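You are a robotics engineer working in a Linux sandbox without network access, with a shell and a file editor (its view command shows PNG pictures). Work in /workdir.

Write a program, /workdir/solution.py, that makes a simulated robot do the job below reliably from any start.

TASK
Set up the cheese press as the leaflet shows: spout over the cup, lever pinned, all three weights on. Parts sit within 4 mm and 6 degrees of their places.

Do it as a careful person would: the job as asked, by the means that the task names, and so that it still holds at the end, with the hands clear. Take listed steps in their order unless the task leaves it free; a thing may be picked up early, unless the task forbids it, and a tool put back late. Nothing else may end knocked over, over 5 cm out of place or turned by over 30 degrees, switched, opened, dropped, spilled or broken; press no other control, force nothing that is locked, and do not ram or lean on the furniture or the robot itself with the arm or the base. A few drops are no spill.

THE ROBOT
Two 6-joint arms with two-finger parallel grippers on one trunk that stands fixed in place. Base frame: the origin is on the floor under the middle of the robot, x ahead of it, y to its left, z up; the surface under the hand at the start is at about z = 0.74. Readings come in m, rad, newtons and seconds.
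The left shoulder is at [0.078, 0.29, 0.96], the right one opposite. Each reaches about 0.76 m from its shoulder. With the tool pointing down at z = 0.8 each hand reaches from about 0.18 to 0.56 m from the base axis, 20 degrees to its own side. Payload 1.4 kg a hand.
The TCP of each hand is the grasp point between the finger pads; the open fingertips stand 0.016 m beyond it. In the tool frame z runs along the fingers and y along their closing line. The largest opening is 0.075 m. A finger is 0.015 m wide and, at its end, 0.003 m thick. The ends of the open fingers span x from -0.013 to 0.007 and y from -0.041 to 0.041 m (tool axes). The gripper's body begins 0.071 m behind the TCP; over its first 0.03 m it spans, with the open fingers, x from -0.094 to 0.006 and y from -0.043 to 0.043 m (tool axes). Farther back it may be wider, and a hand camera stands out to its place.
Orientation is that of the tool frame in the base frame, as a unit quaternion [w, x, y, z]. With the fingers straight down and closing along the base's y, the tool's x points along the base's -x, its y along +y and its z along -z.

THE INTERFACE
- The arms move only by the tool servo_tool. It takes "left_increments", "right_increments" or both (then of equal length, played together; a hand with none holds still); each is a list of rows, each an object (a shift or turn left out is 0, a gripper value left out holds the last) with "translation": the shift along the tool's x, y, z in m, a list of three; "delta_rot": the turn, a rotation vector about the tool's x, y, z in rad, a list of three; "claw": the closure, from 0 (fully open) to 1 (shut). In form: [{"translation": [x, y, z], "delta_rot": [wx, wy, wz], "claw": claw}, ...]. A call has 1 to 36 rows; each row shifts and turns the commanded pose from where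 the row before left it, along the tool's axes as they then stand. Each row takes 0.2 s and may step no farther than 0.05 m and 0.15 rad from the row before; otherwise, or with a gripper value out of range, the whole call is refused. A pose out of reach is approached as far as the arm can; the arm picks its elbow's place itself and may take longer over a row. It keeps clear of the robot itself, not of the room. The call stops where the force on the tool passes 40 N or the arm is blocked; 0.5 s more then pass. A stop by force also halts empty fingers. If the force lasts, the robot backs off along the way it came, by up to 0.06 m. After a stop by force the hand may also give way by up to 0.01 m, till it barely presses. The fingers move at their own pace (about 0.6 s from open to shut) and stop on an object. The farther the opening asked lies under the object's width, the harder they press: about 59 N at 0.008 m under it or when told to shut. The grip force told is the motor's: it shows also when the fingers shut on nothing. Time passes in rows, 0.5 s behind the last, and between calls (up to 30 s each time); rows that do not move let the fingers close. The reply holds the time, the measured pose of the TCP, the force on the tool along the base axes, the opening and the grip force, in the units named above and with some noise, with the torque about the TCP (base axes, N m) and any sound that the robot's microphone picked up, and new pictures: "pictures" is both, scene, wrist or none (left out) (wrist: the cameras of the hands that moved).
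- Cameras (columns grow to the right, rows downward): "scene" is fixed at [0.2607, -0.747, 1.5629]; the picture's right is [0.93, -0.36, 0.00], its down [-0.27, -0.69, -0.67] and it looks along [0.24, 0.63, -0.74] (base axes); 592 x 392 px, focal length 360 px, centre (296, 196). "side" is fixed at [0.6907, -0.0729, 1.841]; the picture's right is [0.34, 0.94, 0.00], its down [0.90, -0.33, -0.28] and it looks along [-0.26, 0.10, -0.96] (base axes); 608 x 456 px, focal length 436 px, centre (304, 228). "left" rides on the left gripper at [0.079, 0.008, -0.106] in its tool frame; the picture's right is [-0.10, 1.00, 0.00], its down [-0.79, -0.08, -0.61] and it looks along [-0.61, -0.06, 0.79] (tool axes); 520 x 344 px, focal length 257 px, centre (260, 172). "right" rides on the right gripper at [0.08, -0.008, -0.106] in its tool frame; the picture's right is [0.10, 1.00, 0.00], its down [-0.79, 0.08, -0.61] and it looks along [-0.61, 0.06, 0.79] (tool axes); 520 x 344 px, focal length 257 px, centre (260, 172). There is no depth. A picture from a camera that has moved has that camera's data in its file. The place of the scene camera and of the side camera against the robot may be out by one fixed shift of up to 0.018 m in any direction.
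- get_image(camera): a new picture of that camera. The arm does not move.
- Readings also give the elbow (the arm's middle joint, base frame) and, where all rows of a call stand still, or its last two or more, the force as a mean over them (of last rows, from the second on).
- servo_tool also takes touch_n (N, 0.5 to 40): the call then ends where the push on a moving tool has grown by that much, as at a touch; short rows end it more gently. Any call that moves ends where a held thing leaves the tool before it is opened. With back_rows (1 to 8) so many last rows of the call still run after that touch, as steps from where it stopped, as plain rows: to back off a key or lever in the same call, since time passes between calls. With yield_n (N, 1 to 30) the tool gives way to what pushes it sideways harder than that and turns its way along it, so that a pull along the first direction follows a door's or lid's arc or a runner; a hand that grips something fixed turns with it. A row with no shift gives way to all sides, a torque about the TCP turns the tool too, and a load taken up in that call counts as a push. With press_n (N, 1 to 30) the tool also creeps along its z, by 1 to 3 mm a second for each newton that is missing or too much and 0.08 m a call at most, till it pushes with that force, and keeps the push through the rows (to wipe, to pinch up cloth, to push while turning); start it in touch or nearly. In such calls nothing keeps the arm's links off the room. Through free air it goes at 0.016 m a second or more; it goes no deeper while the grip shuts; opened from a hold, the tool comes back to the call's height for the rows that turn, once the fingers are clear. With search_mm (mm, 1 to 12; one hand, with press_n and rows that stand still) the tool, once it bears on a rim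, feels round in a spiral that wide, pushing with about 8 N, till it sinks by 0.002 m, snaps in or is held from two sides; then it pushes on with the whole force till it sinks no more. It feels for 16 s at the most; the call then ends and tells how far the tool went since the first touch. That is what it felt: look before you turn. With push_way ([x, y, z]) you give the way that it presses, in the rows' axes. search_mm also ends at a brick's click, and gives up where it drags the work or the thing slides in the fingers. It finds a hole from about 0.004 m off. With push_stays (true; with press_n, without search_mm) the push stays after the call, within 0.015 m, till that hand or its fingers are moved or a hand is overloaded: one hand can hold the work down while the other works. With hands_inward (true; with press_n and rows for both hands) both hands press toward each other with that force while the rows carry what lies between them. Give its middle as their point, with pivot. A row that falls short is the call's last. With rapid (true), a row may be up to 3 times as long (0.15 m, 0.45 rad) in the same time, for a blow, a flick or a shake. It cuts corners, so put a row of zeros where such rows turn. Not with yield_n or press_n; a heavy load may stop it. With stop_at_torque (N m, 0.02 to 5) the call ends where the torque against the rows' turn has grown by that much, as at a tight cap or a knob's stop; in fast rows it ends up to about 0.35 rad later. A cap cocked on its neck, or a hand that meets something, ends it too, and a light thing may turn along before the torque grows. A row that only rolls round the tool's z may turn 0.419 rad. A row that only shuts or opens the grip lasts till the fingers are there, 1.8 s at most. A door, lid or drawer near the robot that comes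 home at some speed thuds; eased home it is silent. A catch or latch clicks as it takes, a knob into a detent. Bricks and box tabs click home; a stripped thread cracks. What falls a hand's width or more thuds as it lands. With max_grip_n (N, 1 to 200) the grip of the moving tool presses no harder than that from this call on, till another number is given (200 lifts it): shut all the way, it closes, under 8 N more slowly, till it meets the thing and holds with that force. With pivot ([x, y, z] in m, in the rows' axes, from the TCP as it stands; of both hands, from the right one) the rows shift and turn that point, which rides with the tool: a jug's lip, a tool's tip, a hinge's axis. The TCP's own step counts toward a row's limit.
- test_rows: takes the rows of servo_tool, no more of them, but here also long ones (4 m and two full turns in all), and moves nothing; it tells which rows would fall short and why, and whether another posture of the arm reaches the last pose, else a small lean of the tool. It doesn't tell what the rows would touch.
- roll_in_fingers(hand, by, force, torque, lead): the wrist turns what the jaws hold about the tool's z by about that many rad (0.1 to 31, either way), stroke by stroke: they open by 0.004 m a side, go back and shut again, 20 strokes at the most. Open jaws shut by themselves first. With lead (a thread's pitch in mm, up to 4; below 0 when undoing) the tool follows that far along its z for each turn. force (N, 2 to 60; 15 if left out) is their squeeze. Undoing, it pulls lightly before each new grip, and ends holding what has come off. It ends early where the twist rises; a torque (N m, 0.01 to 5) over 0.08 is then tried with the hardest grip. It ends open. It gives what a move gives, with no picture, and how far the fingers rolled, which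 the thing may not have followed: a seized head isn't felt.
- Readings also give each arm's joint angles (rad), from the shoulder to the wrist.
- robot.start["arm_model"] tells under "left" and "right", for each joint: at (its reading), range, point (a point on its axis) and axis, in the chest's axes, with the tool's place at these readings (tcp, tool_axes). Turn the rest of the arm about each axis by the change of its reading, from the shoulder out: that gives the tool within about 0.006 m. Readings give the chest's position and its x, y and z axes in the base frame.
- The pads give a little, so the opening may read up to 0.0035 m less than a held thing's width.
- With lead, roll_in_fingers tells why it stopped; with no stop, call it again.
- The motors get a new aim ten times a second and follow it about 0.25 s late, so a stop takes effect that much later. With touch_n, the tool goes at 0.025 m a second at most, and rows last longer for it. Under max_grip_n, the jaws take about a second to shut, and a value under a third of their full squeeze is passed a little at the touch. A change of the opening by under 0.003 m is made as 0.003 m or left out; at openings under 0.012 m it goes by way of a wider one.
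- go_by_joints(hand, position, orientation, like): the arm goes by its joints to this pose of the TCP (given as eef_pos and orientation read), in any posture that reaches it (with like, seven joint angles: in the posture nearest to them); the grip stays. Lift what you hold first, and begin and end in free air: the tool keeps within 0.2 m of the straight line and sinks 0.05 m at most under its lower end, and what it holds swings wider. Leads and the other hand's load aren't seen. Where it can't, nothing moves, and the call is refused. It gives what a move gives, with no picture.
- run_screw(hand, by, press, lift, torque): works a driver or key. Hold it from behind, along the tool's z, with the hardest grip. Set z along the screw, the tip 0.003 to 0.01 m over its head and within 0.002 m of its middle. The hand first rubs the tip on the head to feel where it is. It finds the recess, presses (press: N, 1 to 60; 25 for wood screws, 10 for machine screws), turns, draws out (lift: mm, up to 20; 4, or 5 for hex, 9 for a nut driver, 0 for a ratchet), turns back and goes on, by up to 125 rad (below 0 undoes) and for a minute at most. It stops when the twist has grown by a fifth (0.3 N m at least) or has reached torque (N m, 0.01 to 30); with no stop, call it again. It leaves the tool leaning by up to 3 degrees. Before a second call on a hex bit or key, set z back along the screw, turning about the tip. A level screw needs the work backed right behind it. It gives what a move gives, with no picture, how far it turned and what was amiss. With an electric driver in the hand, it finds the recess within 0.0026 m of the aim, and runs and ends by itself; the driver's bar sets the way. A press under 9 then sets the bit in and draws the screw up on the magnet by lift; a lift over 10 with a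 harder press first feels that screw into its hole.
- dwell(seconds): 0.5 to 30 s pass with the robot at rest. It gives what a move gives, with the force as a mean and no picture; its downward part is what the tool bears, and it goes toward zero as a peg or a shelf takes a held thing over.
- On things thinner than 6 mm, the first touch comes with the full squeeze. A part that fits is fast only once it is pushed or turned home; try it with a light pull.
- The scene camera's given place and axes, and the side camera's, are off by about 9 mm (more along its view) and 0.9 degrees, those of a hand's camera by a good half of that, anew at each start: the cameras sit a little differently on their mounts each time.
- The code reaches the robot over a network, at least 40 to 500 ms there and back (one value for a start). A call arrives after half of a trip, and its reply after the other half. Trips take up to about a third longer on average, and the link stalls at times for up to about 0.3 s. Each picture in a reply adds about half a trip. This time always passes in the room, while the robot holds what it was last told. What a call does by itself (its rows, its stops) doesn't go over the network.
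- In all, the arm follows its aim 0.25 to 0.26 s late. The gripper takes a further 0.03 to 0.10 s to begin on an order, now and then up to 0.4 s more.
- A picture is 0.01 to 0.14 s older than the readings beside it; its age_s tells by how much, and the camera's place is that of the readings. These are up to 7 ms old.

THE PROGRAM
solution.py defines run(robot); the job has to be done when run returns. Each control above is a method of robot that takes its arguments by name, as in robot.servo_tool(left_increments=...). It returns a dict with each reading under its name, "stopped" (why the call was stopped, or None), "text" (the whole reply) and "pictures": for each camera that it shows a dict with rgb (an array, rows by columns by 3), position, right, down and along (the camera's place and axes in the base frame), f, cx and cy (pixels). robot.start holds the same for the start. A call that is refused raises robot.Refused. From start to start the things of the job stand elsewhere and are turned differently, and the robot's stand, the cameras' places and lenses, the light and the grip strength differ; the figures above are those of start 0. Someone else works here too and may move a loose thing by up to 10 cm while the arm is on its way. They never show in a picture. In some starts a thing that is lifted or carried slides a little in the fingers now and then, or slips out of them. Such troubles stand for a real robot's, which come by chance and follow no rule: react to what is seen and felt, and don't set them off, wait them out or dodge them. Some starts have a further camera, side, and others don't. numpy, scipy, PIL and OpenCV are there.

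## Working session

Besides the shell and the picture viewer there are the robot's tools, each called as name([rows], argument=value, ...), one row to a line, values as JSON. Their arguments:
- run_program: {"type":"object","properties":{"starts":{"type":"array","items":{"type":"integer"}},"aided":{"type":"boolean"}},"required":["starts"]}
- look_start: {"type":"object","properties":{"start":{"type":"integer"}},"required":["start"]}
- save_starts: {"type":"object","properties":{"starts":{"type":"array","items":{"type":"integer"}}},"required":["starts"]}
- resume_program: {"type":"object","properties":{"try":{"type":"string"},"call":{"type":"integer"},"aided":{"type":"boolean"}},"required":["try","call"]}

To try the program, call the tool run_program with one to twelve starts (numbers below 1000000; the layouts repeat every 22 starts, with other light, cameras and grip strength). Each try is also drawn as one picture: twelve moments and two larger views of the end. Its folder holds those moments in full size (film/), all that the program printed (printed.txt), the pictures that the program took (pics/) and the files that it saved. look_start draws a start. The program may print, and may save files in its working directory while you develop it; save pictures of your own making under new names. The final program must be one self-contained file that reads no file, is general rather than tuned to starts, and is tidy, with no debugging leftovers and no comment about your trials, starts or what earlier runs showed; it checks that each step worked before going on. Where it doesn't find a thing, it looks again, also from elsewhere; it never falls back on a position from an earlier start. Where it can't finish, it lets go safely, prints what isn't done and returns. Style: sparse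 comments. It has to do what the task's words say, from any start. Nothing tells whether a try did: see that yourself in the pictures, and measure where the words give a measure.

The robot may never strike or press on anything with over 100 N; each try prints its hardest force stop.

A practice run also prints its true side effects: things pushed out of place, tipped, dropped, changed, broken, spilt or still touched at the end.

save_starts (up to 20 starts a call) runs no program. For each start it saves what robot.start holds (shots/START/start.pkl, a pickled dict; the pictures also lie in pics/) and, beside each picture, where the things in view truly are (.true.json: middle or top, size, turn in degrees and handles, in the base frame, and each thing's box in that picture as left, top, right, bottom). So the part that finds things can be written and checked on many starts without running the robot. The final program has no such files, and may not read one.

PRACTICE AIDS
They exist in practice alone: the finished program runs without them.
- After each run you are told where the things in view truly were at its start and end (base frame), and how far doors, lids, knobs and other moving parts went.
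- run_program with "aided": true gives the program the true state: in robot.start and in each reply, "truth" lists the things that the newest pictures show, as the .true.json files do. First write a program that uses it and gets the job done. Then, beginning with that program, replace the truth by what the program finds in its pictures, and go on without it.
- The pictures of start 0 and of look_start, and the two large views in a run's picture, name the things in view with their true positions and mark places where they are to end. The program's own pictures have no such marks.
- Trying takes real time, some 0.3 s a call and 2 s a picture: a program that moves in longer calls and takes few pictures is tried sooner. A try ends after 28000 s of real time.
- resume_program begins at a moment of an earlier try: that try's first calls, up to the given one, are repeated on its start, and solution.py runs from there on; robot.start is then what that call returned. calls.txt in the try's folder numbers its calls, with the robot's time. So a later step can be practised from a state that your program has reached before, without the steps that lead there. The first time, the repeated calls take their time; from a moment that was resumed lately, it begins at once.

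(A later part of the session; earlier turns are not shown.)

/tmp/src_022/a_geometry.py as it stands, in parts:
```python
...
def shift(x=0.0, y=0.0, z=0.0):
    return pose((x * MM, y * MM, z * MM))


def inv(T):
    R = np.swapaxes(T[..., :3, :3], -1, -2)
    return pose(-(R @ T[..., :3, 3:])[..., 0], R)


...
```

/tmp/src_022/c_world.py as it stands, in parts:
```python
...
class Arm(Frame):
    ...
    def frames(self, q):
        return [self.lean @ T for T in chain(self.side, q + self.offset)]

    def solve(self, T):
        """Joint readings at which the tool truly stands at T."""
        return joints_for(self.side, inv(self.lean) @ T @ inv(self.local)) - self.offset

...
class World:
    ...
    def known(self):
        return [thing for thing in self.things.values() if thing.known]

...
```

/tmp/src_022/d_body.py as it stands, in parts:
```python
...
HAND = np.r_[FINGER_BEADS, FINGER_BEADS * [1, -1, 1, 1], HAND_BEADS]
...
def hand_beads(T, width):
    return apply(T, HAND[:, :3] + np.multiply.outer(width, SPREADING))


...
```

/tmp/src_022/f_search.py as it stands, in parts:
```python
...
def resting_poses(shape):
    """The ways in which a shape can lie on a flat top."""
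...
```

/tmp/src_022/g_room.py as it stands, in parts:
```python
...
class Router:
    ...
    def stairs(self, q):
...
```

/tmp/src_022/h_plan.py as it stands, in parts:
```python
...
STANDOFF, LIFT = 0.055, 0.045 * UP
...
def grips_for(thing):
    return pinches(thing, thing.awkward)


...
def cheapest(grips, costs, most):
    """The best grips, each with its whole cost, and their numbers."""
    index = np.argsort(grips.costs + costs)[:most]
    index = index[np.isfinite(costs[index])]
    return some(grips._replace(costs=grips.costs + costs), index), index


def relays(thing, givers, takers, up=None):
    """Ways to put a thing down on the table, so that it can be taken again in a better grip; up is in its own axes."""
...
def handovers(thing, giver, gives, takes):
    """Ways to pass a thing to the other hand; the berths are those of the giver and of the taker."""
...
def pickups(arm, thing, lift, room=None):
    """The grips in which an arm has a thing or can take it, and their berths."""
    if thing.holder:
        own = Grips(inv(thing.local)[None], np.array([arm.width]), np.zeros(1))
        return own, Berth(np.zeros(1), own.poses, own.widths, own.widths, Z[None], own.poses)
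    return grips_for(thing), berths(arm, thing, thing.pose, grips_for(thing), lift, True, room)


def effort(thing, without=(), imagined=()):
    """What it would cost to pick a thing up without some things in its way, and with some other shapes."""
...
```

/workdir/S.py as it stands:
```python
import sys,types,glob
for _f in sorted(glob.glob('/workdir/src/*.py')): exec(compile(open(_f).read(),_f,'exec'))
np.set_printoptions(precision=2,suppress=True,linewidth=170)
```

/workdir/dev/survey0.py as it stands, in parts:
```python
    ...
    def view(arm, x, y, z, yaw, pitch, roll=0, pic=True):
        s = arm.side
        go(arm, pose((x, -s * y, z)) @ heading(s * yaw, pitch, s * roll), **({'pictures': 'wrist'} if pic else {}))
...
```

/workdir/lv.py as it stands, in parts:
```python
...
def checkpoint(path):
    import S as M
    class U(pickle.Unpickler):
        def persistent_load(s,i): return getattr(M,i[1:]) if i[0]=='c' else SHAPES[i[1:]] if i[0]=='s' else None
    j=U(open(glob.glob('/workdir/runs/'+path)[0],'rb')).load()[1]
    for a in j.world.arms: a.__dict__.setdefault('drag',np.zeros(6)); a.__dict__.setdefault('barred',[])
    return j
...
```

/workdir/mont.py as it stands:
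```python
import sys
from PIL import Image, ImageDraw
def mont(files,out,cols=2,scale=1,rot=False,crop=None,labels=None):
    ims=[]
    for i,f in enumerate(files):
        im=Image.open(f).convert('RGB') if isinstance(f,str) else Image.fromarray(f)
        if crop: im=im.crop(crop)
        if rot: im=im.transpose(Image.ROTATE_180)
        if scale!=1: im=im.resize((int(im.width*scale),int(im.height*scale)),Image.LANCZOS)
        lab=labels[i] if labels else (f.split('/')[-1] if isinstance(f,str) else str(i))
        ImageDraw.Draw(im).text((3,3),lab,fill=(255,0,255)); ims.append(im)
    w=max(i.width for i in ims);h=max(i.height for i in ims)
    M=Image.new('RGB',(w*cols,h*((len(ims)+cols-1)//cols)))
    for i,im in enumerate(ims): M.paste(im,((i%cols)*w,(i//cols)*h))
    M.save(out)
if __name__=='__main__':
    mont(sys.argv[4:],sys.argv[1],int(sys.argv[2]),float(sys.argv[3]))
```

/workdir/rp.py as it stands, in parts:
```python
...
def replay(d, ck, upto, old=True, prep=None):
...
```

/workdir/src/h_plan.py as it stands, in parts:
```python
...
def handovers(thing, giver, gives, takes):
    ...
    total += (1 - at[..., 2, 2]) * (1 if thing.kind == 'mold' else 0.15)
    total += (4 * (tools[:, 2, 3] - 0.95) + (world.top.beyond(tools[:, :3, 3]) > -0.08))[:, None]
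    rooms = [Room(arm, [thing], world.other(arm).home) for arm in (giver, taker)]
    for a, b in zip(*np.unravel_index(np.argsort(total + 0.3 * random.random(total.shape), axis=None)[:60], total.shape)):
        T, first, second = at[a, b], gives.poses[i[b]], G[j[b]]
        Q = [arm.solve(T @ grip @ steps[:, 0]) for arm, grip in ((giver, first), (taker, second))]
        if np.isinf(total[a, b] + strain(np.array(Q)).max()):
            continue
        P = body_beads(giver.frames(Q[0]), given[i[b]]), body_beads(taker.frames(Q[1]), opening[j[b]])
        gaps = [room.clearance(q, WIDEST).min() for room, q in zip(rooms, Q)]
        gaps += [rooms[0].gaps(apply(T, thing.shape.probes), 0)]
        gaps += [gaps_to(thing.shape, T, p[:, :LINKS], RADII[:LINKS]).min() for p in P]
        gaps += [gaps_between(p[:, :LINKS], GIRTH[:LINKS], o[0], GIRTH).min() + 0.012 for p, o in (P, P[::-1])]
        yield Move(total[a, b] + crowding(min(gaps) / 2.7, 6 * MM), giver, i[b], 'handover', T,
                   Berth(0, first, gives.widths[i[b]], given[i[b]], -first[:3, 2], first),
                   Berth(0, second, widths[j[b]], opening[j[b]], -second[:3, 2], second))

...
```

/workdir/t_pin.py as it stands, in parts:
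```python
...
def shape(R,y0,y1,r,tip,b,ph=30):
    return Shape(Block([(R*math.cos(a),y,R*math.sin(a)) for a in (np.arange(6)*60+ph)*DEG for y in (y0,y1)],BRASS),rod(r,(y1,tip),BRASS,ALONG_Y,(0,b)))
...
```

View /workdir/runs/022_start189/film.png

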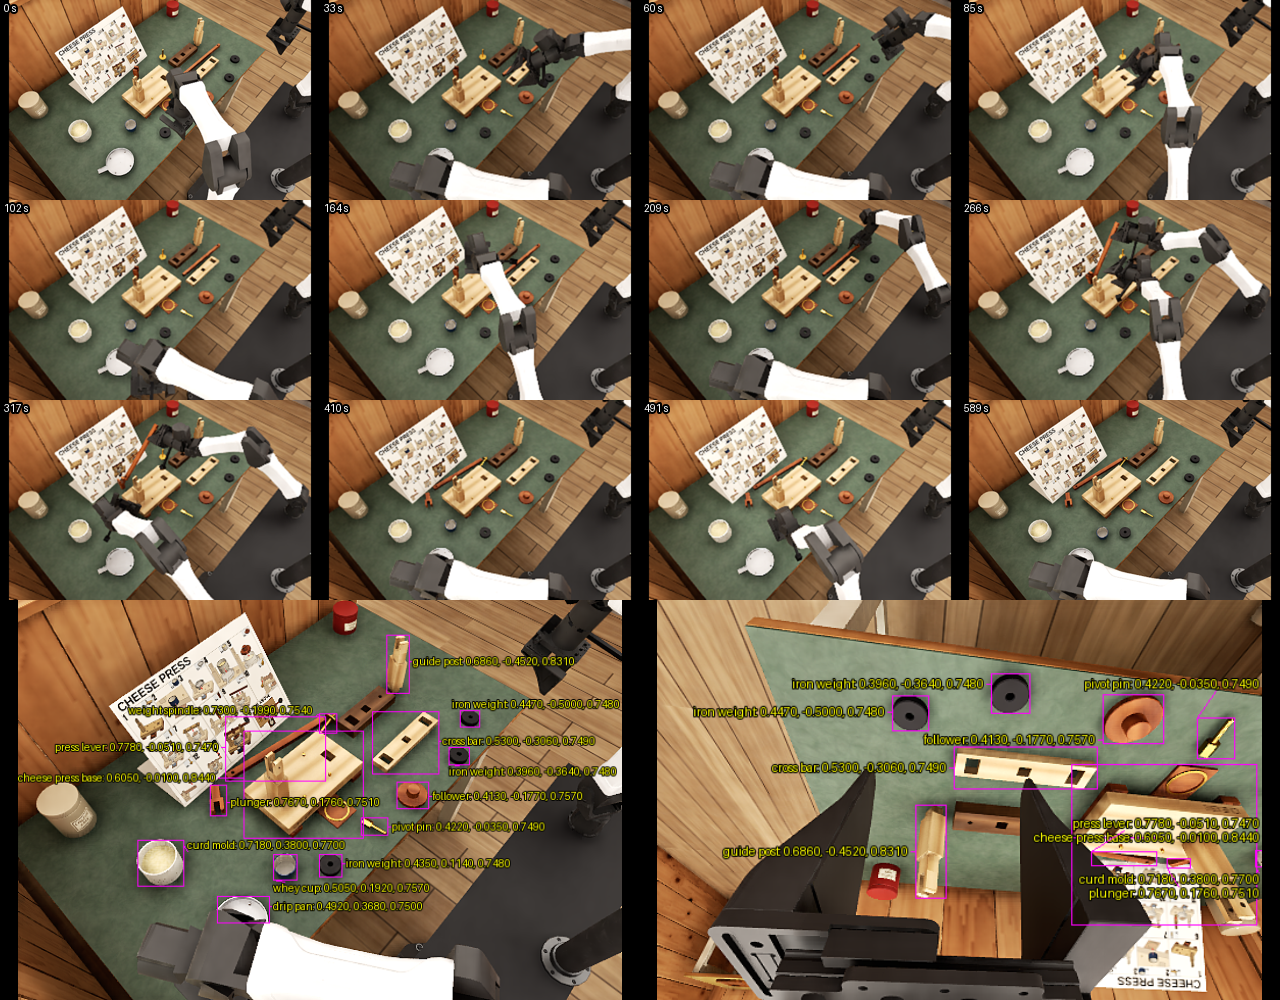

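```bash
cd /workdir && cat rp.py lv.py | head -120; ls runs/022_start189 | head -30; awk '$1>=420' runs/022_start191/log.txt | grep -v "plan None" | head -120 | cut -c1-200
```

```text
"""replay(run, ck, upto, old=True): feeds a dev run's logged replies to the program again; gives (globals, job). Log: TMP/log.txt"""
import sys, os, glob, pickle, types, cv2, numpy as np
from PIL import Image
TMP = os.environ.get('RP', '/tmp/rp')
def records(d):
    f = open(f'/workdir/runs/{d}/log.pkl', 'rb')
    while True:
        try: yield pickle.load(f)
        except Exception: return
class End(SystemExit): pass
def replay(d, ck, upto, old=True, prep=None):
    pngs = sorted(p for p in glob.glob(f'/workdir/runs/{d}/pics/*.png') if '/000_' not in p)
    pngs.sort(key=lambda p: int(os.path.basename(p).split('_')[0]))
    calls, k = {}, 0
    for r in records(d):
        if r[1] == 'start': start = r[3]
        elif r[1] != 'look':
            calls[r[0]] = r[1:] + (k,); k += r[1] == 'get_image'
    pngs = pngs[len(pngs) - k:]
    src = open(f'/workdir/runs/{d}/solution.py').read() if old else ''.join(open(f).read() for f in sorted(glob.glob('/workdir/src/*.py'))) + open('/workdir/dev/hooks.py').read()
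    os.makedirs(TMP, exist_ok=True); os.chdir(TMP); open('sol.py', 'w').write(src)
    M = types.ModuleType('sol'); sys.modules['sol'] = M; g = M.__dict__; exec(compile(src, TMP + '/sol.py', 'exec'), g)
    class Robot:
        class Refused(Exception): pass
        def __getattr__(s, name):
            def call(**kw):
                n = g['_tap'].n + 1
                for key, rows in kw.items():
                    for i, row in enumerate(rows if key.endswith('increments') else ()):
                        if np.linalg.norm(row.get('translation', 0)) > .05 or np.linalg.norm(row.get('delta_rot', 0)) > .15: print('REFUSED', n, i, row); raise s.Refused('row')
                if n > upto or n not in calls or calls[n][0] != name or name == 'get_image' and calls[n][1] != kw:
                    s.pending = name, kw; print('replay ends before', n, name); raise End
                r = calls[n][2]
                if name == 'get_image': r = {**r, 'pictures': {c: {**p, 'rgb': np.array(Image.open(pngs[calls[n][3]]).convert('RGB'))} for c, p in r['pictures'].items()}}
                return r
            return call
    robot = Robot(); robot.start, robot.calls = start, calls
    tap = g['Tap'](robot); g['LIMIT'] = 1e9
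    if prep: prep(g)
    try:
        if ck:
            tap.n, job = g['_U'](open(glob.glob(f'/workdir/runs/{d}/ck_{ck}_*')[0], 'rb')).load()
            job.robot, job.views = tap, []
            for a in job.world.arms: a.__dict__.setdefault('drag', np.zeros(6)); a.__dict__.setdefault('barred', [])
            if job.world.things['cup'].fitted: g['Job'].clear_the_way = lambda j: None
        else:
            job = g['Job'](tap); job.survey()
        job.assemble()
    except End: pass
    except g['Trouble'] as e: print('Trouble', e)
    return g, job
if __name__ == '__main__':
    replay(sys.argv[1], int(sys.argv[2]), int(sys.argv[3]), len(sys.argv) < 5); os.system('cut -c1-200 ' + TMP + '/log.txt | tail -40')
"""lv.py RUN_startS call[,call..] [b] [crop=x0,y0,x1,y1]: pictures of a dev run with the estimated edges"""
from S import *
import pickle
from mont import mont
def records(d):
    f=open(f'/workdir/runs/{d}/log.pkl','rb')
    while True:
        try: yield pickle.load(f)
        except Exception: return
def picture(p): return {**p,'rgb':cv2.imdecode(p['rgb'],1) if p['rgb'].ndim<3 else p['rgb']}
def draw(p,st,name,scale=2,beads=False,dots=True):
    im=cv2.resize(p['rgb'],None,fx=scale,fy=scale,interpolation=cv2.INTER_CUBIC)
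    e=Eye.__new__(Eye); e.f,e.centre,e.size=p['f'],np.array([p['cx'],p['cy']])-.5,np.array(p['rgb'].shape[1::-1])
    if st and dots:
        k=int(name=='right'); e.pose=st['cam']; e.beads=st['beads'][1-k][-len(RADII):]
        things={n:(SHAPES[n.split()[0]],T) for n,T in st['things'].items()}
        for n,(sh,T) in things.items():
            s=e.sight(sh,T,[(a,b,3e-4) for m,(a,b) in things.items() if m!=n],500)
            if len(s.rows):
                for (u,v),r in zip((s.project(np.zeros(6))[0]+.5)*scale-.5,s.rim): cv2.circle(im,(int(u*16),int(v*16)),13,(0,255,255) if r else (255,0,255),-1,cv2.LINE_AA,4)
        if beads:
            C=apply(inv(e.pose),e.beads)
            for c,(u,v),r in zip(C,e.pixels(C)*scale,RADII):
                if c[2]>.04: cv2.circle(im,(int(u),int(v)),int(scale*e.f*r/c[2]),(255,255,0),1)
    return np.ascontiguousarray(im[::-1,::-1])
def shots(d,calls):
    out={}
    for r in records(d):
        if r[0] in calls:
            if r[1]=='get_image': out[r[0]]=[r[2]['camera'],picture(r[3]['pictures'][r[2]['camera']]),None]
            elif r[1]=='look' and r[0] in out: out[r[0]][2]=r[3]
    return out
def views_at(d,calls):
    """(view, poses, truth) for each call, with a world of its own"""
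    out=[];width={};start=None
    for r in records(d):
        if r[1]=='start': start=r[3] if r[3].get('pictures') and len(r[3]['pictures'])>2 else next(records('009_start0'))[3]
        if r[1]=='servo_tool': width={n:r[3][n+'_width'] for n in ('left','right')}
        if r[0] in calls and r[1]=='get_image': p=picture(r[3]['pictures'][r[2]['camera']]); tr=r[3].get('truth')
        if r[0] in calls and r[1]=='look':
            w=World(start); st=r[3]; k=int(r[2]=='right'); a=w.arms[k]; a.lens=p['f'],np.array([p['cx'],p['cy']])-.5,a.lens[2]
            v=View(w,a,p); v.pose=st['cam']; v.beads=st['beads'][1-k][-len(RADII):]; v.fingers=finger_poses(st['tools'][k],width[r[2]]); v.call=r[0]
            for n,T in st['things'].items(): w.things[n].local=T; w.things[n].known=True
            out.append((v,w,tr))
    return out
if __name__=='__main__':
    calls=[int(c) for c in sys.argv[2].split(',')]; opt=sys.argv[3:]
    crop=next((eval(o[5:]) for o in opt if o.startswith('crop=')),None); scale=next((float(o[2:]) for o in opt if o.startswith('s=')),1.5)
    ims=[]
    for n,(name,p,st) in shots(sys.argv[1],calls).items():
        im=draw(p,st,name,scale,'b' in opt,'raw' not in opt)
        if crop: im=np.ascontiguousarray(im[int(crop[1]*scale):int(crop[3]*scale),int(crop[0]*scale):int(crop[2]*scale)])
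        cv2.putText(im,f'{n} {name}',(5,18),0,.6,(255,255,0),2); ims.append(im)
    cols=next((int(o[2:]) for o in opt if o.startswith('c=')),min(2,len(ims)))
    ims+=[0*ims[0]]*(-len(ims)%cols)
    cv2.imwrite('/workdir/v/lv.png',np.vstack([np.hstack(ims[i:i+cols]) for i in range(0,len(ims),cols)])[...,::-1])
def checkpoint(path):
    import S as M
    class U(pickle.Unpickler):
        def persistent_load(s,i): return getattr(M,i[1:]) if i[0]=='c' else SHAPES[i[1:]] if i[0]=='s' else None
    j=U(open(glob.glob('/workdir/runs/'+path)[0],'rb')).load()[1]
    for a in j.world.arms: a.__dict__.setdefault('drag',np.zeros(6)); a.__dict__.setdefault('barred',[])
    return j
Thing.awkward = False
Thing.votes = 0
calls.txt
ck_121_361.20.pkl
ck_129_397.00.pkl
ck_134_423.60.pkl
ck_138_439.60.pkl
ck_214_571.00.pkl
ck_48_163.90.pkl
film
film.png
log.pkl
log.txt
pics
printed.txt
solution.py
 420  753.6     look r bas:62 bar:83 mol:97 lev:55 plu:44 pin:87 
 420  753.6   misfit pin 0.9 mm 2.2 0.0 deg 
 420  753.6   misfit pin 0.9 mm 2.2 0.0 deg 
 420  753.6   misfit pin 0.9 mm 2.2 0.0 deg 
 420  753.6 DONE pin
 420  753.6   misfit pan 1.0 mm 0.0 0.1 deg 
 420  753.6 STEP spindle
 420  753.6   plan spindle: fit cost 0.0 right (0.544 -0.442 0.788) pitch 60 
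 421  759.5     travel left (0.291 0.429 1.029) pitch 8 
 421  759.5   TAKE spindle right
 422  767.4     travel right (0.546 -0.440 0.845) pitch 60 
 423  767.4     look r spi:85 
 424  769.1       glide r off [-0.3 -0.3 -0.4  1.2  2.9 -2.4] lead [-1.1  0.6 -0.3] F [0.1 0.4 1.6] 
 425  769.1     look r spi:73 
 426  770.8       glide r off [ 0.3  0.5  0.6  1.1 -4.2  0.2] lead [-1.7  0.  -0.9] F [ 0.7  0.3 -0.3] 
 427  772.2     grip right 0.0 -> 8.1 mm 58 N 
 428  774.3       glide r off [-1.3  1.2 -1.1  7.2  5.6  6.6] lead [-1.1 -0.6 -0.4] F [ 2.2 -0.5 -2.8] 
 429  774.3     look r bas?0 spi:66 
 429  774.3   plan spindle: fit cost 0.0 right (0.541 -0.440 0.831) pitch 59 
 429  774.3   FIT spindle right
 430  780.7     travel right (0.597 -0.066 1.001) pitch 61 
 431  780.7     look r bas?0 lea:96 bar:71 lev:80 pos:76 spi:69 
 432  787.0     travel left (0.642 0.038 1.001) pitch 60 
 433  788.0       glide r off [ 0.4  0.1 -0.6 -2.6  2.6  0.2] lead [-0.   0.2  3.9] F [ 2.1 -0.1  0.1] 
 434  788.0     look r bas?0 lea:96 bar:83 lev:81 pos:75 plu:62 spi:68 
 435  788.0     look l lea:90 lev:78 rac:75 pos:96 spi:47 
 436  790.4       glide r off [ 0.1  0.2 -0.9  5.   2.3  1.3] lead [-0.1  0.1  4.5] F [-1.2 -0.9 -1.4] 
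 437  792.9       shove F [array([0.4, 0.1, 1.2])] 
 438  797.4       shove F [array([2.9, 1.3, 0.1])] 
 438  797.4     tip_in True gap 1.0 off [ -1.8   4.7  -0.1 -64.8  82.7   8.9] F [2.9 1.3 0.1] 
 438  797.4     slide True gap 1.0 off [ -1.8   4.7  -0.1 -64.8  82.7   8.9] F [2.9 1.3 0.1] 
 439  798.9       shove F [array([ 0.1,  0.4, -0.8])] 
 440  800.1       press (1.5,) gap -1.1 off [ -0.    0.5  -0.    6.6 -10.7  -1.3] F [ 0.2 -0.4  0.2] 
 441  801.2       glide r off [  1.7  -0.2   3.8   7.2 -12.3  -0.3] lead [-0.   0.2  3.9] F [ 2.9  1.2 -0.8] 
 442  801.2     look r bas?0 lea:97 bar:61 lev:78 pos:72 plu:44 spi:81 
 443  801.2     look l lea:92 lev:60 rac:79 pos:94 spi:63 
 443  801.2     enter True gap 2.5 off [  5.3   0.6  -0.4  35.4 -85.3  -2.4] F [ 2.9  1.2 -0.8] 
 444  803.2       glide r off [-0.2 -0.8 -1.   1.7 -2.6  0.3] lead [-0.   0.2  3.9] F [ 1.6  0.9 -0.7] 
 445  804.5     grip right 40.1 -> 40.0 mm 0 N 
 446  806.4       glide r off [ 1.7  0.8  3.3  4.2 -8.9  0.3] lead [-1.2 -0.6  1.7] F [-0.2  0.1 -0.8] 
 447  806.4     look r lea:97 lev:86 pos:77 spi?31 
 448  806.4     look l lea:91 lev:86 rac:82 pos:93 spi?30 
 448  806.4   LOOK_OVER spindle
 449  812.5     travel right (0.293 -0.444 1.033) pitch 12 
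 450  814.3     travel left (0.592 0.016 1.005) pitch 54 
 451  814.3     look l lev:87 pos:86 spi?23 
 452  820.0     travel left (0.291 0.429 1.031) pitch 8 
 453  824.7     travel right (0.560 -0.134 1.011) pitch 58 
 454  824.7     look r bas:74 lea:96 bar:75 lev:83 pos:70 spi:43 
 455  829.6     travel right (0.292 -0.445 1.033) pitch 12 
 456  834.8     travel left (0.590 0.036 1.012) pitch 65 
 457  834.8     look l lev:86 pos:78 wei:90 spi?17 
 458  840.4     travel left (0.292 0.430 1.030) pitch 8 
 459  846.6     travel right (0.582 -0.131 1.090) pitch 68 
 460  846.6     look r bas:75 lea:96 bar:77 pan:46 lev:89 pos:75 spi?16 
 460  846.6   misfit spindle 10.3 mm 2.0 0.0 deg 
 460  846.6   TROUBLE spindle: it is not in its place
 460  846.6   misfit spindle 10.3 mm 2.0 0.0 deg 
 460  846.6   plan spindle: fit cost 0.0 left (0.605 -0.063 0.970) pitch 60 
 461  854.1     travel right (0.292 -0.444 1.033) pitch 11 
 461  854.1   TAKE spindle left
 462  860.4     travel left (0.608 -0.060 1.020) pitch 60 
 463  860.4   MISLAID spindle
 463  860.4     look l lea:99 spi?22 
 463  860.4   TROUBLE spindle: it has moved
 463  860.4   SEEK spindle
 464  866.7     travel left (0.291 0.429 1.029) pitch 9 
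 465  872.4     travel right (0.586 -0.081 1.004) pitch 35 
 466  872.4     look r bas:78 lea:86 bar:73 lev:67 rac:54 pos:58 
 466  872.4   find spindle False [606.2 -62.7 961.4] tilt 2  0.22 [1.8s]
 467  877.6     travel right (0.558 -0.234 0.993) pitch 21 
 468  877.6     look r bas:86 bar:63 pan:50 lev:81 rac:80 pos:68 
 468  877.6   find spindle False [606.2 -62.7 961.4] tilt 2  0.22 [1.8s]
 469  884.0     travel right (0.447 -0.162 1.002) pitch 25 
 470  884.0     look r bas:78 bar:73 pan:60 lev:79 rac:81 pos:79 
 470  884.0   find spindle False [606.2 -62.6 961.5] tilt 2  0.22 [1.9s]
 471  889.9     travel right (0.436 -0.103 0.997) pitch 19 
 472  889.9     look r bas:87 bar:75 lev:86 rac:81 pos:69 wei:87 
 472  889.9   find spindle True [ 684.  -153.4  754.4] tilt 106  0.66 
 472  889.9   TROUBLE spindle: no way to grip it
 472  889.9   SEEK spindle
 473  897.3     travel right (0.521 -0.128 1.002) pitch 25 
 474  897.3     look r bas:94 lea:89 bar:74 lev:81 rac:87 pos:71 
 474  897.3   find spindle True [ 684.2 -151.4  754.4] tilt 105  0.70 
 474  897.3   TROUBLE spindle: no way to grip it
 474  897.3   SEEK spindle
 475  904.3     travel right (0.504 -0.278 1.003) pitch 34 
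 476  904.3     look r bas:88 lev:67 rac:80 
 476  904.3   find spindle True [ 685.8 -152.1  752.5] tilt 105  0.67 [1.8s]
 476  904.3   TROUBLE spindle: no way to grip it
 476  904.3   SEEK spindle
 477  913.1     travel right (0.540 -0.198 1.001) pitch 25 
 478  913.1     look r lea:92 rac:85 
 478  913.1   find spindle True [ 684.3 -152.7  754.4] tilt 105  0.60 [2.0s]
 478  913.1   TROUBLE spindle: no way to grip it
 478  913.1   SEEK spindle
 479  921.6     travel right (0.452 -0.187 0.994) pitch 14 
 480  921.6     look r bas:74 lev:79 rac:85 wei:89 wei:89 
 480  921.6   find spindle True [ 682.7 -153.3  754.4] tilt 106  0.67 
 480  921.6   TROUBLE spindle: no way to grip it
 480  921.6   SEEK spindle
 481  928.9     travel right (0.536 -0.147 0.996) pitch 29 
 482  928.9     look r lea:94 lev:83 rac:85 
 482  928.9   find spindle True [ 682.7 -153.7  754.4] tilt 106  0.72 
 482  928.9   TROUBLE spindle: no way to grip it
 482  928.9   SEEK spindle
 483  936.0     travel right (0.529 -0.146 1.013) pitch 28 
 484  936.0     look r bas:89 lev:90 rac:89 pos:88 wei:85 
 484  936.0   find spindle True [ 683.3 -153.1  754.4] tilt 105  0.65 
 484  936.0   TROUBLE spindle: no way to grip it
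 484  936.0   SEEK spindle
 485  944.6     travel right (0.497 -0.255 0.992) pitch 26 
 486  944.6     look r bas:85 bar:81 pan:61 lev:80 rac:79 pos:78 
 486  944.6   find spindle True [ 683.2 -153.7  754.4] tilt 106  0.66 
 486  944.6   TROUBLE spindle: no way to grip it
 486  944.6 FAILED spindle
 487  953.1     travel right (0.295 -0.444 1.035) pitch 12 
 487  953.1 END cpu 132 mem 299
```

```bash
cd /workdir && python lv.py 022_start191 434,435,442,443,447,448,451,454 s=1.5 c=2 && python -c "
from PIL import Image
im=Image.open('v/lv.png'); print(im.size)"
```

```text
(1560, 2064)
```

View /workdir/v/lv.png

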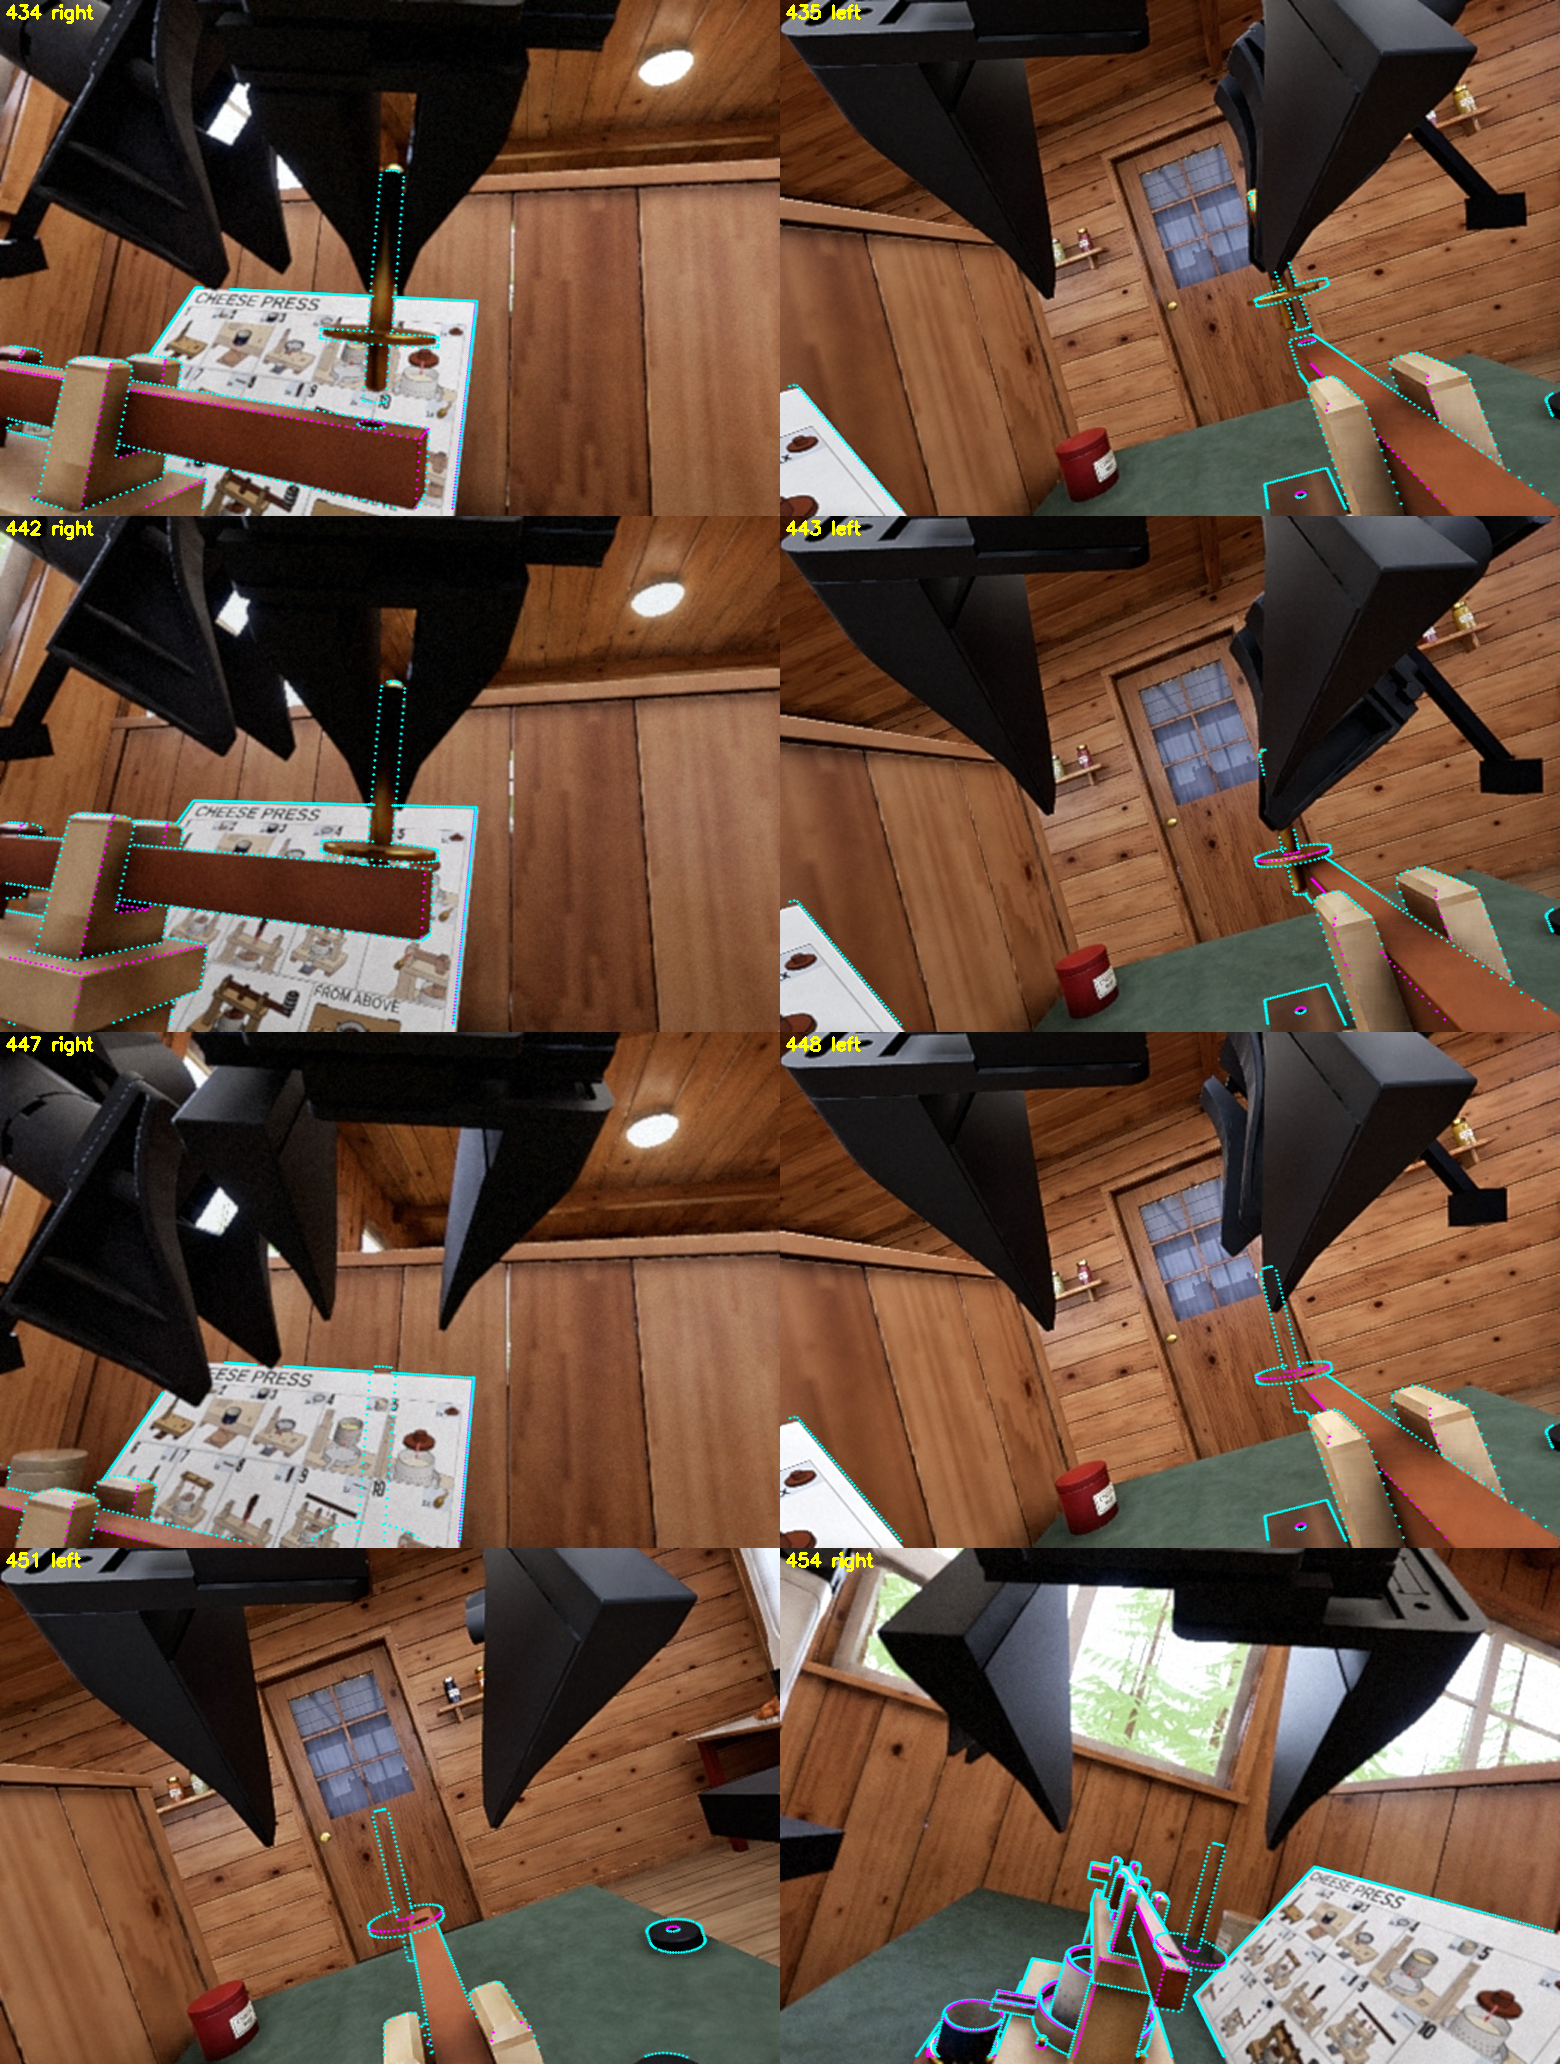

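```bash
cd /workdir && python lv.py 022_start191 429,431,474,484 s=1.5 c=2
```

```text
(no output)
```

View /workdir/v/lv.png

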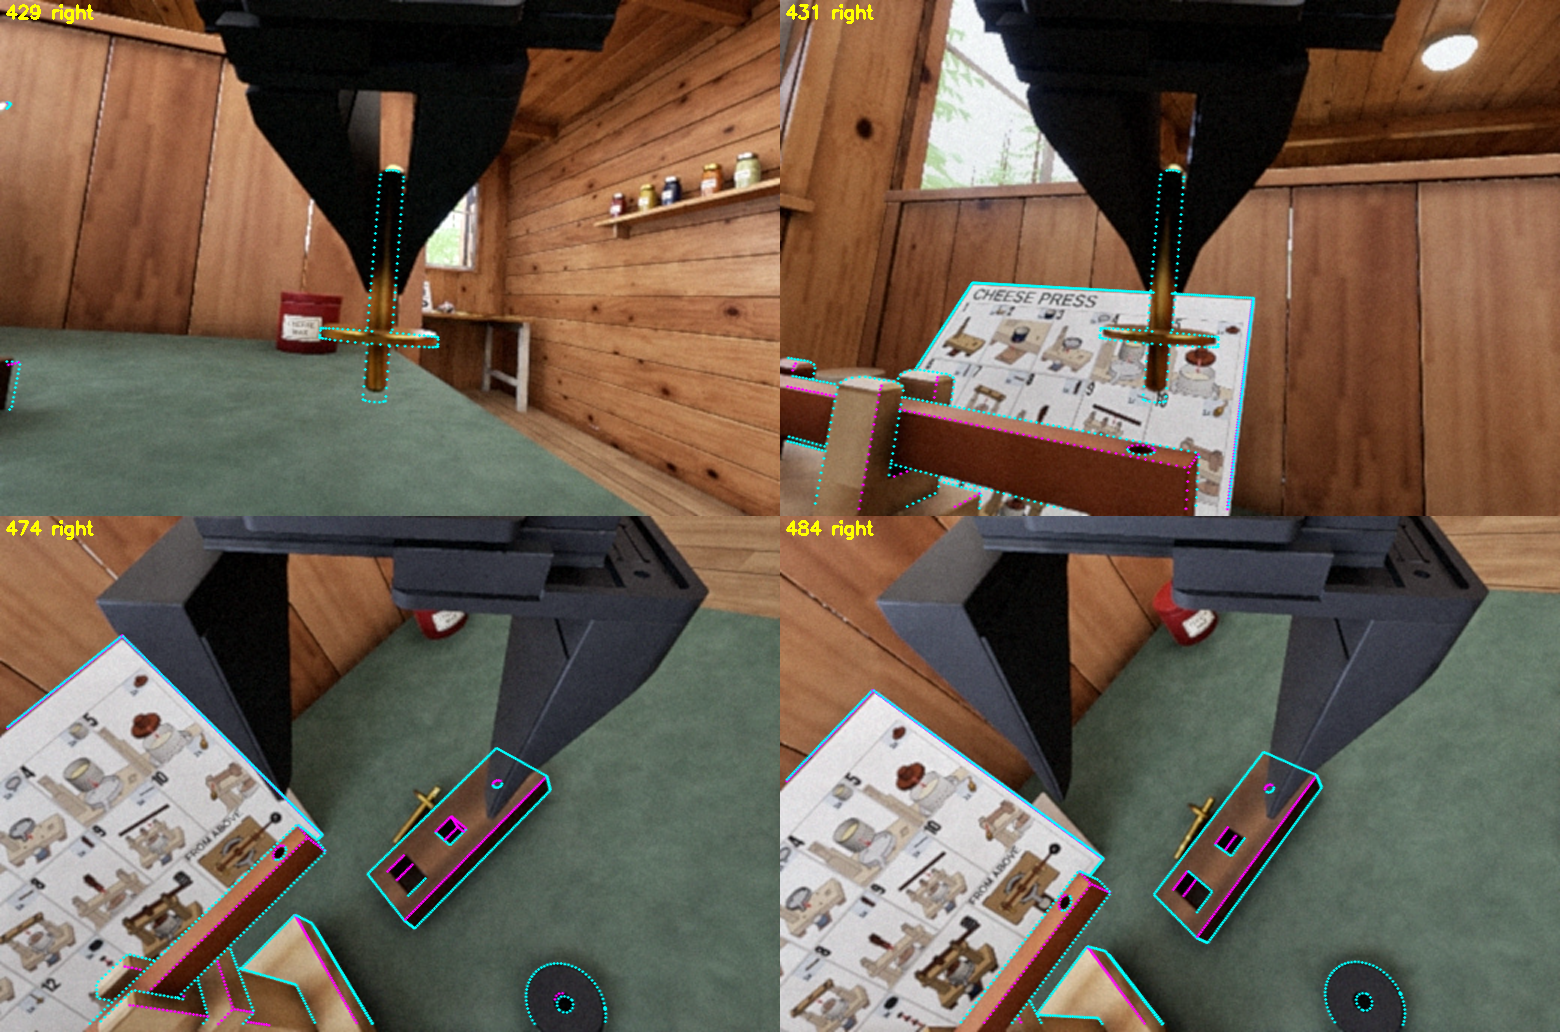

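```bash
cd /workdir && export OMP_NUM_THREADS=1 OPENBLAS_NUM_THREADS=1 && cat > t_x2.py <<'E'
from rp import *
def prep(g):
    m=g['match']
    def match(view,thing,cov):
        r=m(view,thing,cov)
        if thing.kind=='spindle' and r:
            z=np.linalg.solve(np.linalg.inv(cov+1e-12*np.eye(6))+r.information,r.gradient)
            print(g['_tap'].n,view.arm.name,'share %.2f'%r.share,'absent',r.absent,'sd',np.sqrt(np.diag(cov))*[1e3,1e3,1e3,57,57,57],'z',z*[1e3,1e3,1e3,57,57,57])
        return r
    g['match']=match
g,job=replay('022_start191',420,443,True,prep)
E
python t_x2.py 2>&1 | tail -40
```

```text
423 right share 0.85 absent False sd [1.4 1.5 1.  0.2 0.2 1.9] z [ 0.6  0.1  0.6 -0.1 -0.2 -0.3]
425 right share 0.73 absent False sd [0.7 0.7 0.5 0.2 0.2 1.8] z [ 0.1 -0.3 -0.  -0.   0.1  0. ]
425 right share 0.73 absent False sd [1.4 1.4 0.6 0.2 0.2 2.8] z [-0.  -0.4  0.  -0.   0.1  0.1]
429 right share 0.66 absent False sd [1.6 1.6 1.1 1.6 1.6 1.1] z [-1.8 -2.5 -1.3 -3.   1.9  0. ]
429 right share 0.62 absent False sd [2.2 2.2 1.5 2.2 2.2 1.2] z [-0.9 -1.4  0.8 -2.5  1.5  0. ]
431 right share 0.69 absent False sd [0.7 0.8 0.4 0.5 0.5 1.1] z [-0.  -0.2 -0.  -0.   0.  -0. ]
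431 right share 0.68 absent False sd [1.6 1.7 1.1 1.6 1.6 1.2] z [ 1.6  1.5  0.4  0.9 -0.9 -0. ]
434 right share 0.68 absent False sd [0.6 0.6 0.3 0.4 0.4 1.1] z [-0.1 -0.2 -0.1 -0.1  0.  -0. ]
434 right share 0.77 absent False sd [1.6 1.6 1.1 1.6 1.6 1.2] z [ 2.3  2.6  1.1  2.5 -2.1 -0.1]
435 left share 0.47 absent False sd [0.6 0.8 0.5 0.4 0.4 1.1] z [-0.8 -0.8  0.5 -0.   0.1 -0.1]
435 left share 0.62 absent False sd [1.6 1.7 1.1 1.6 1.6 1.3] z [ 3.5  3.7  0.5  2.9 -2.5 -0. ]
435 left share 0.57 absent False sd [4.7 4.7 3.3 4.8 4.8 2. ] z [ 0.8  0.4  1.   2.6 -3.1 -0.1]
435 left share 0.58 absent False sd [8.5 8.5 6.  8.7 8.7 3.2] z [ 0.1  1.4  0.9  3.8 -2.2 -0.1]
442 right share 0.68 absent False sd [0.5 0.5 0.4 0.5 0.4 1.1] z [ 0.1  0.1 -0.2 -0.   0.  -0. ]
442 right share 0.81 absent False sd [1.5 1.6 1.1 1.6 1.6 1.3] z [ 2.2  2.5  1.   2.7 -2.2 -0.1]
443 left share 0.49 absent False sd [0.8 1.  0.5 0.5 0.5 1.3] z [ 1.   1.1 -0.2  0.4 -0.2  0. ]
443 left share 0.63 absent False sd [1.7 1.7 1.2 1.6 1.6 1.4] z [ 1.2  1.  -1.1 -0.  -0.2  0. ]
443 left share 0.64 absent False sd [4.6 4.7 3.3 4.8 4.8 2.1] z [ 0.5  3.   0.2  2.7  0.6 -0. ]
replay ends before 444 servo_tool
```

```bash
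cd /workdir && export OMP_NUM_THREADS=1 OPENBLAS_NUM_THREADS=1 && cat > t_x3.py <<'E'
from lv import *
import S as M
np.set_printoptions(precision=3,suppress=True,linewidth=160)
j=checkpoint('022_start189/ck_121_*'); w=j.world; lev=w.things['lever']; a=lev.holder
print(a.name,'grip in lever frame\n',inv(lev.local),'\nlever pose\n',lev.pose)
print('plunger',w.things['plunger'].middle, effort(w.things['plunger']), effort(w.things['plunger'],[lev]))
own,first=pickups(a,lev,LIFT)
for r in resting_poses(lev.shape): print(r[2,:3], (hand_beads(shift(z=3)@r@own.poses,own.widths)[...,2]-HAND[:,3]).min())
lev.awkward=True
giv=cheapest(own,first.cost,24)[0]
print([m.cost for m in relays(lev,{a:giv},{})])
from_above = np.where(grips_for(lev).poses[:, 2, 2] < -0.7, 0, np.inf)
tk=cheapest(grips_for(lev), from_above, 30)[0]
print(tk.poses[:,0,3], tk.poses[:,2,2])
print([m.cost for m in handovers(lev,a,giv,tk)])
E
python t_x3.py; cat > t_x4.py <<'E'
from rp import *
np.set_printoptions(precision=3,suppress=True,linewidth=160)
def prep(g):
    R=g['Router']; r0=R.route
    def route(s):
        r=r0(s)
        if r is None: print('no route', s.arm.name, s.ends, s.given, s.margin, 'known',len(s.arm.world.known())); g['_last']=s
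        return r
    R.route=route
g,job=replay('022_start189',138,164,True,prep)
s=g['_last']; a=s.arm; held=a.held
for q in s.ends:
    fr=a.frames(q); P=g['body_beads'](fr,s.width); T=fr[6]@held.local
    print(fr[6][:3,3],[(t.name,round(float(g['gaps_to'](t.shape,t.pose,P,g['RADII']))*1e3,1),round(float(g['gaps_to'](t.shape,t.pose,g['apply'](T,held.shape.probes),1e-3))*1e3,1)) for t in a.world.known() if t is not held and min(g['gaps_to'](t.shape,t.pose,P,g['RADII']),g['gaps_to'](t.shape,t.pose,g['apply'](T,held.shape.probes),1e-3))<.03], g['slack'](q), len(s.stairs(q)))
print(a.barred)
E
python t_x4.py 2>&1 | tail -30
```

```text
right grip in lever frame
 [[-0.982 -0.002 -0.188  0.087]
 [ 0.006  0.999 -0.043  0.   ]
 [ 0.188 -0.043 -0.981  0.026]
 [ 0.     0.     0.     1.   ]] 
lever pose
 [[-0.072  0.093 -0.993  0.775]
 [-0.665  0.738  0.117 -0.002]
 [ 0.744  0.669  0.009  0.882]
 [ 0.     0.     0.     1.   ]]
plunger [0.78  0.137 0.78 ] 2.200849064351779 2.200849064351779
[1. 0. 0.] 0.17408799278425607
[0. 1. 0.] -0.03539955899575029
[-0. -1.  0.] -0.04295677903319767
[-0.  0. -1.] -0.19925136227826265
[-1.  0.  0.] -0.037560155359264234
[0. 0. 1.] 0.010745555391798738
[]
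[-0.     0.     0.001  0.002  0.002  0.003  0.003 -0.002 -0.003  0.003  0.003 -0.003 -0.001 -0.001 -0.002  0.004 -0.    -0.002 -0.002 -0.001  0.001  0.
  0.001  0.004 -0.004 -0.003 -0.004 -0.003  0.005 -0.005] [-0.985 -0.996 -1.    -0.996 -0.985 -0.966 -0.94  -0.866 -0.966 -0.819 -0.906 -0.819 -0.966 -0.94  -0.906 -0.866 -0.996 -0.985 -0.996 -1.    -0.966 -0.985
 -0.94  -0.819 -0.819 -0.94  -0.866 -0.906 -0.766 -0.766]
[]
 [ 0.3  1.1  0.7  1.3  1.6 -1.7]] [0. 0.] 0.008 known 13
no route left [[ 0.2  0.6  2.  -0.2  1.7  0.1]
 [ 0.2  0.6  1.8 -0.1  1.5 -0.1]] [0. 0.] 0.016 known 13
no route left [[ 0.2  0.6  2.  -0.2  1.7  0.1]
 [ 0.2  0.6  1.8 -0.1  1.5 -0.1]] [0. 0.] 0.008 known 13
no route left [[ 0.2  0.6  2.  -0.2  1.7  0.1]
 [ 0.2  0.8  1.4  0.4  1.7  0.1]] [0. 0.] 0.016 known 13
no route left [[ 0.2  0.6  2.  -0.2  1.7  0.1]
 [ 0.2  0.8  1.4  0.4  1.7  0.1]] [0. 0.] 0.008 known 13
no route left [[ 0.2  0.6  2.  -0.2  1.7  0.1]
 [ 0.   1.   1.   1.   1.3  1.7]] [0. 0.] 0.016 known 13
no route left [[ 0.2  0.6  2.  -0.2  1.7  0.1]
 [ 0.   1.   1.   1.   1.3  1.7]] [0. 0.] 0.008 known 13
no route left [[ 0.2  0.6  2.  -0.2  1.7  0.1]
 [ 0.3  1.1  0.7  1.3  1.6 -1.7]] [0. 0.] 0.016 known 13
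no route left [[ 0.2  0.6  2.  -0.2  1.7  0.1]
 [ 0.3  1.1  0.7  1.3  1.6 -1.7]] [0. 0.] 0.008 known 13
no route left [[ 0.2  0.6  2.  -0.2  1.7  0.1]
 [ 0.2  0.6  1.8 -0.1  1.5 -0.1]] [0. 0.] 0.016 known 13
REFUSED 142 0 {'translation': [-0.014849498259046703, 0.020637620723439776, 0.031626848956851195], 'delta_rot': [0.06950342135125608, -0.10409555578490622, 0.41420058433977536], 'claw': 0.0}
no route left [[ 0.2  0.6  2.  -0.2  1.7  0.1]
 [ 0.2  0.8  1.4  0.4  1.7  0.1]] [0. 0.] 0.016 known 13
no route left [[ 0.2  0.6  2.  -0.2  1.7  0.1]
 [ 0.2  0.8  1.4  0.4  1.7  0.1]] [0. 0.] 0.008 known 13
Trouble cup: no free way
Traceback (most recent call last):
  File "/workdir/t_x4.py", line 13, in <module>
    fr=a.frames(q); P=g['body_beads'](fr,s.width); T=fr[6]@held.local
                                                           ^^^^^^^^^^
AttributeError: 'NoneType' object has no attribute 'local'
```

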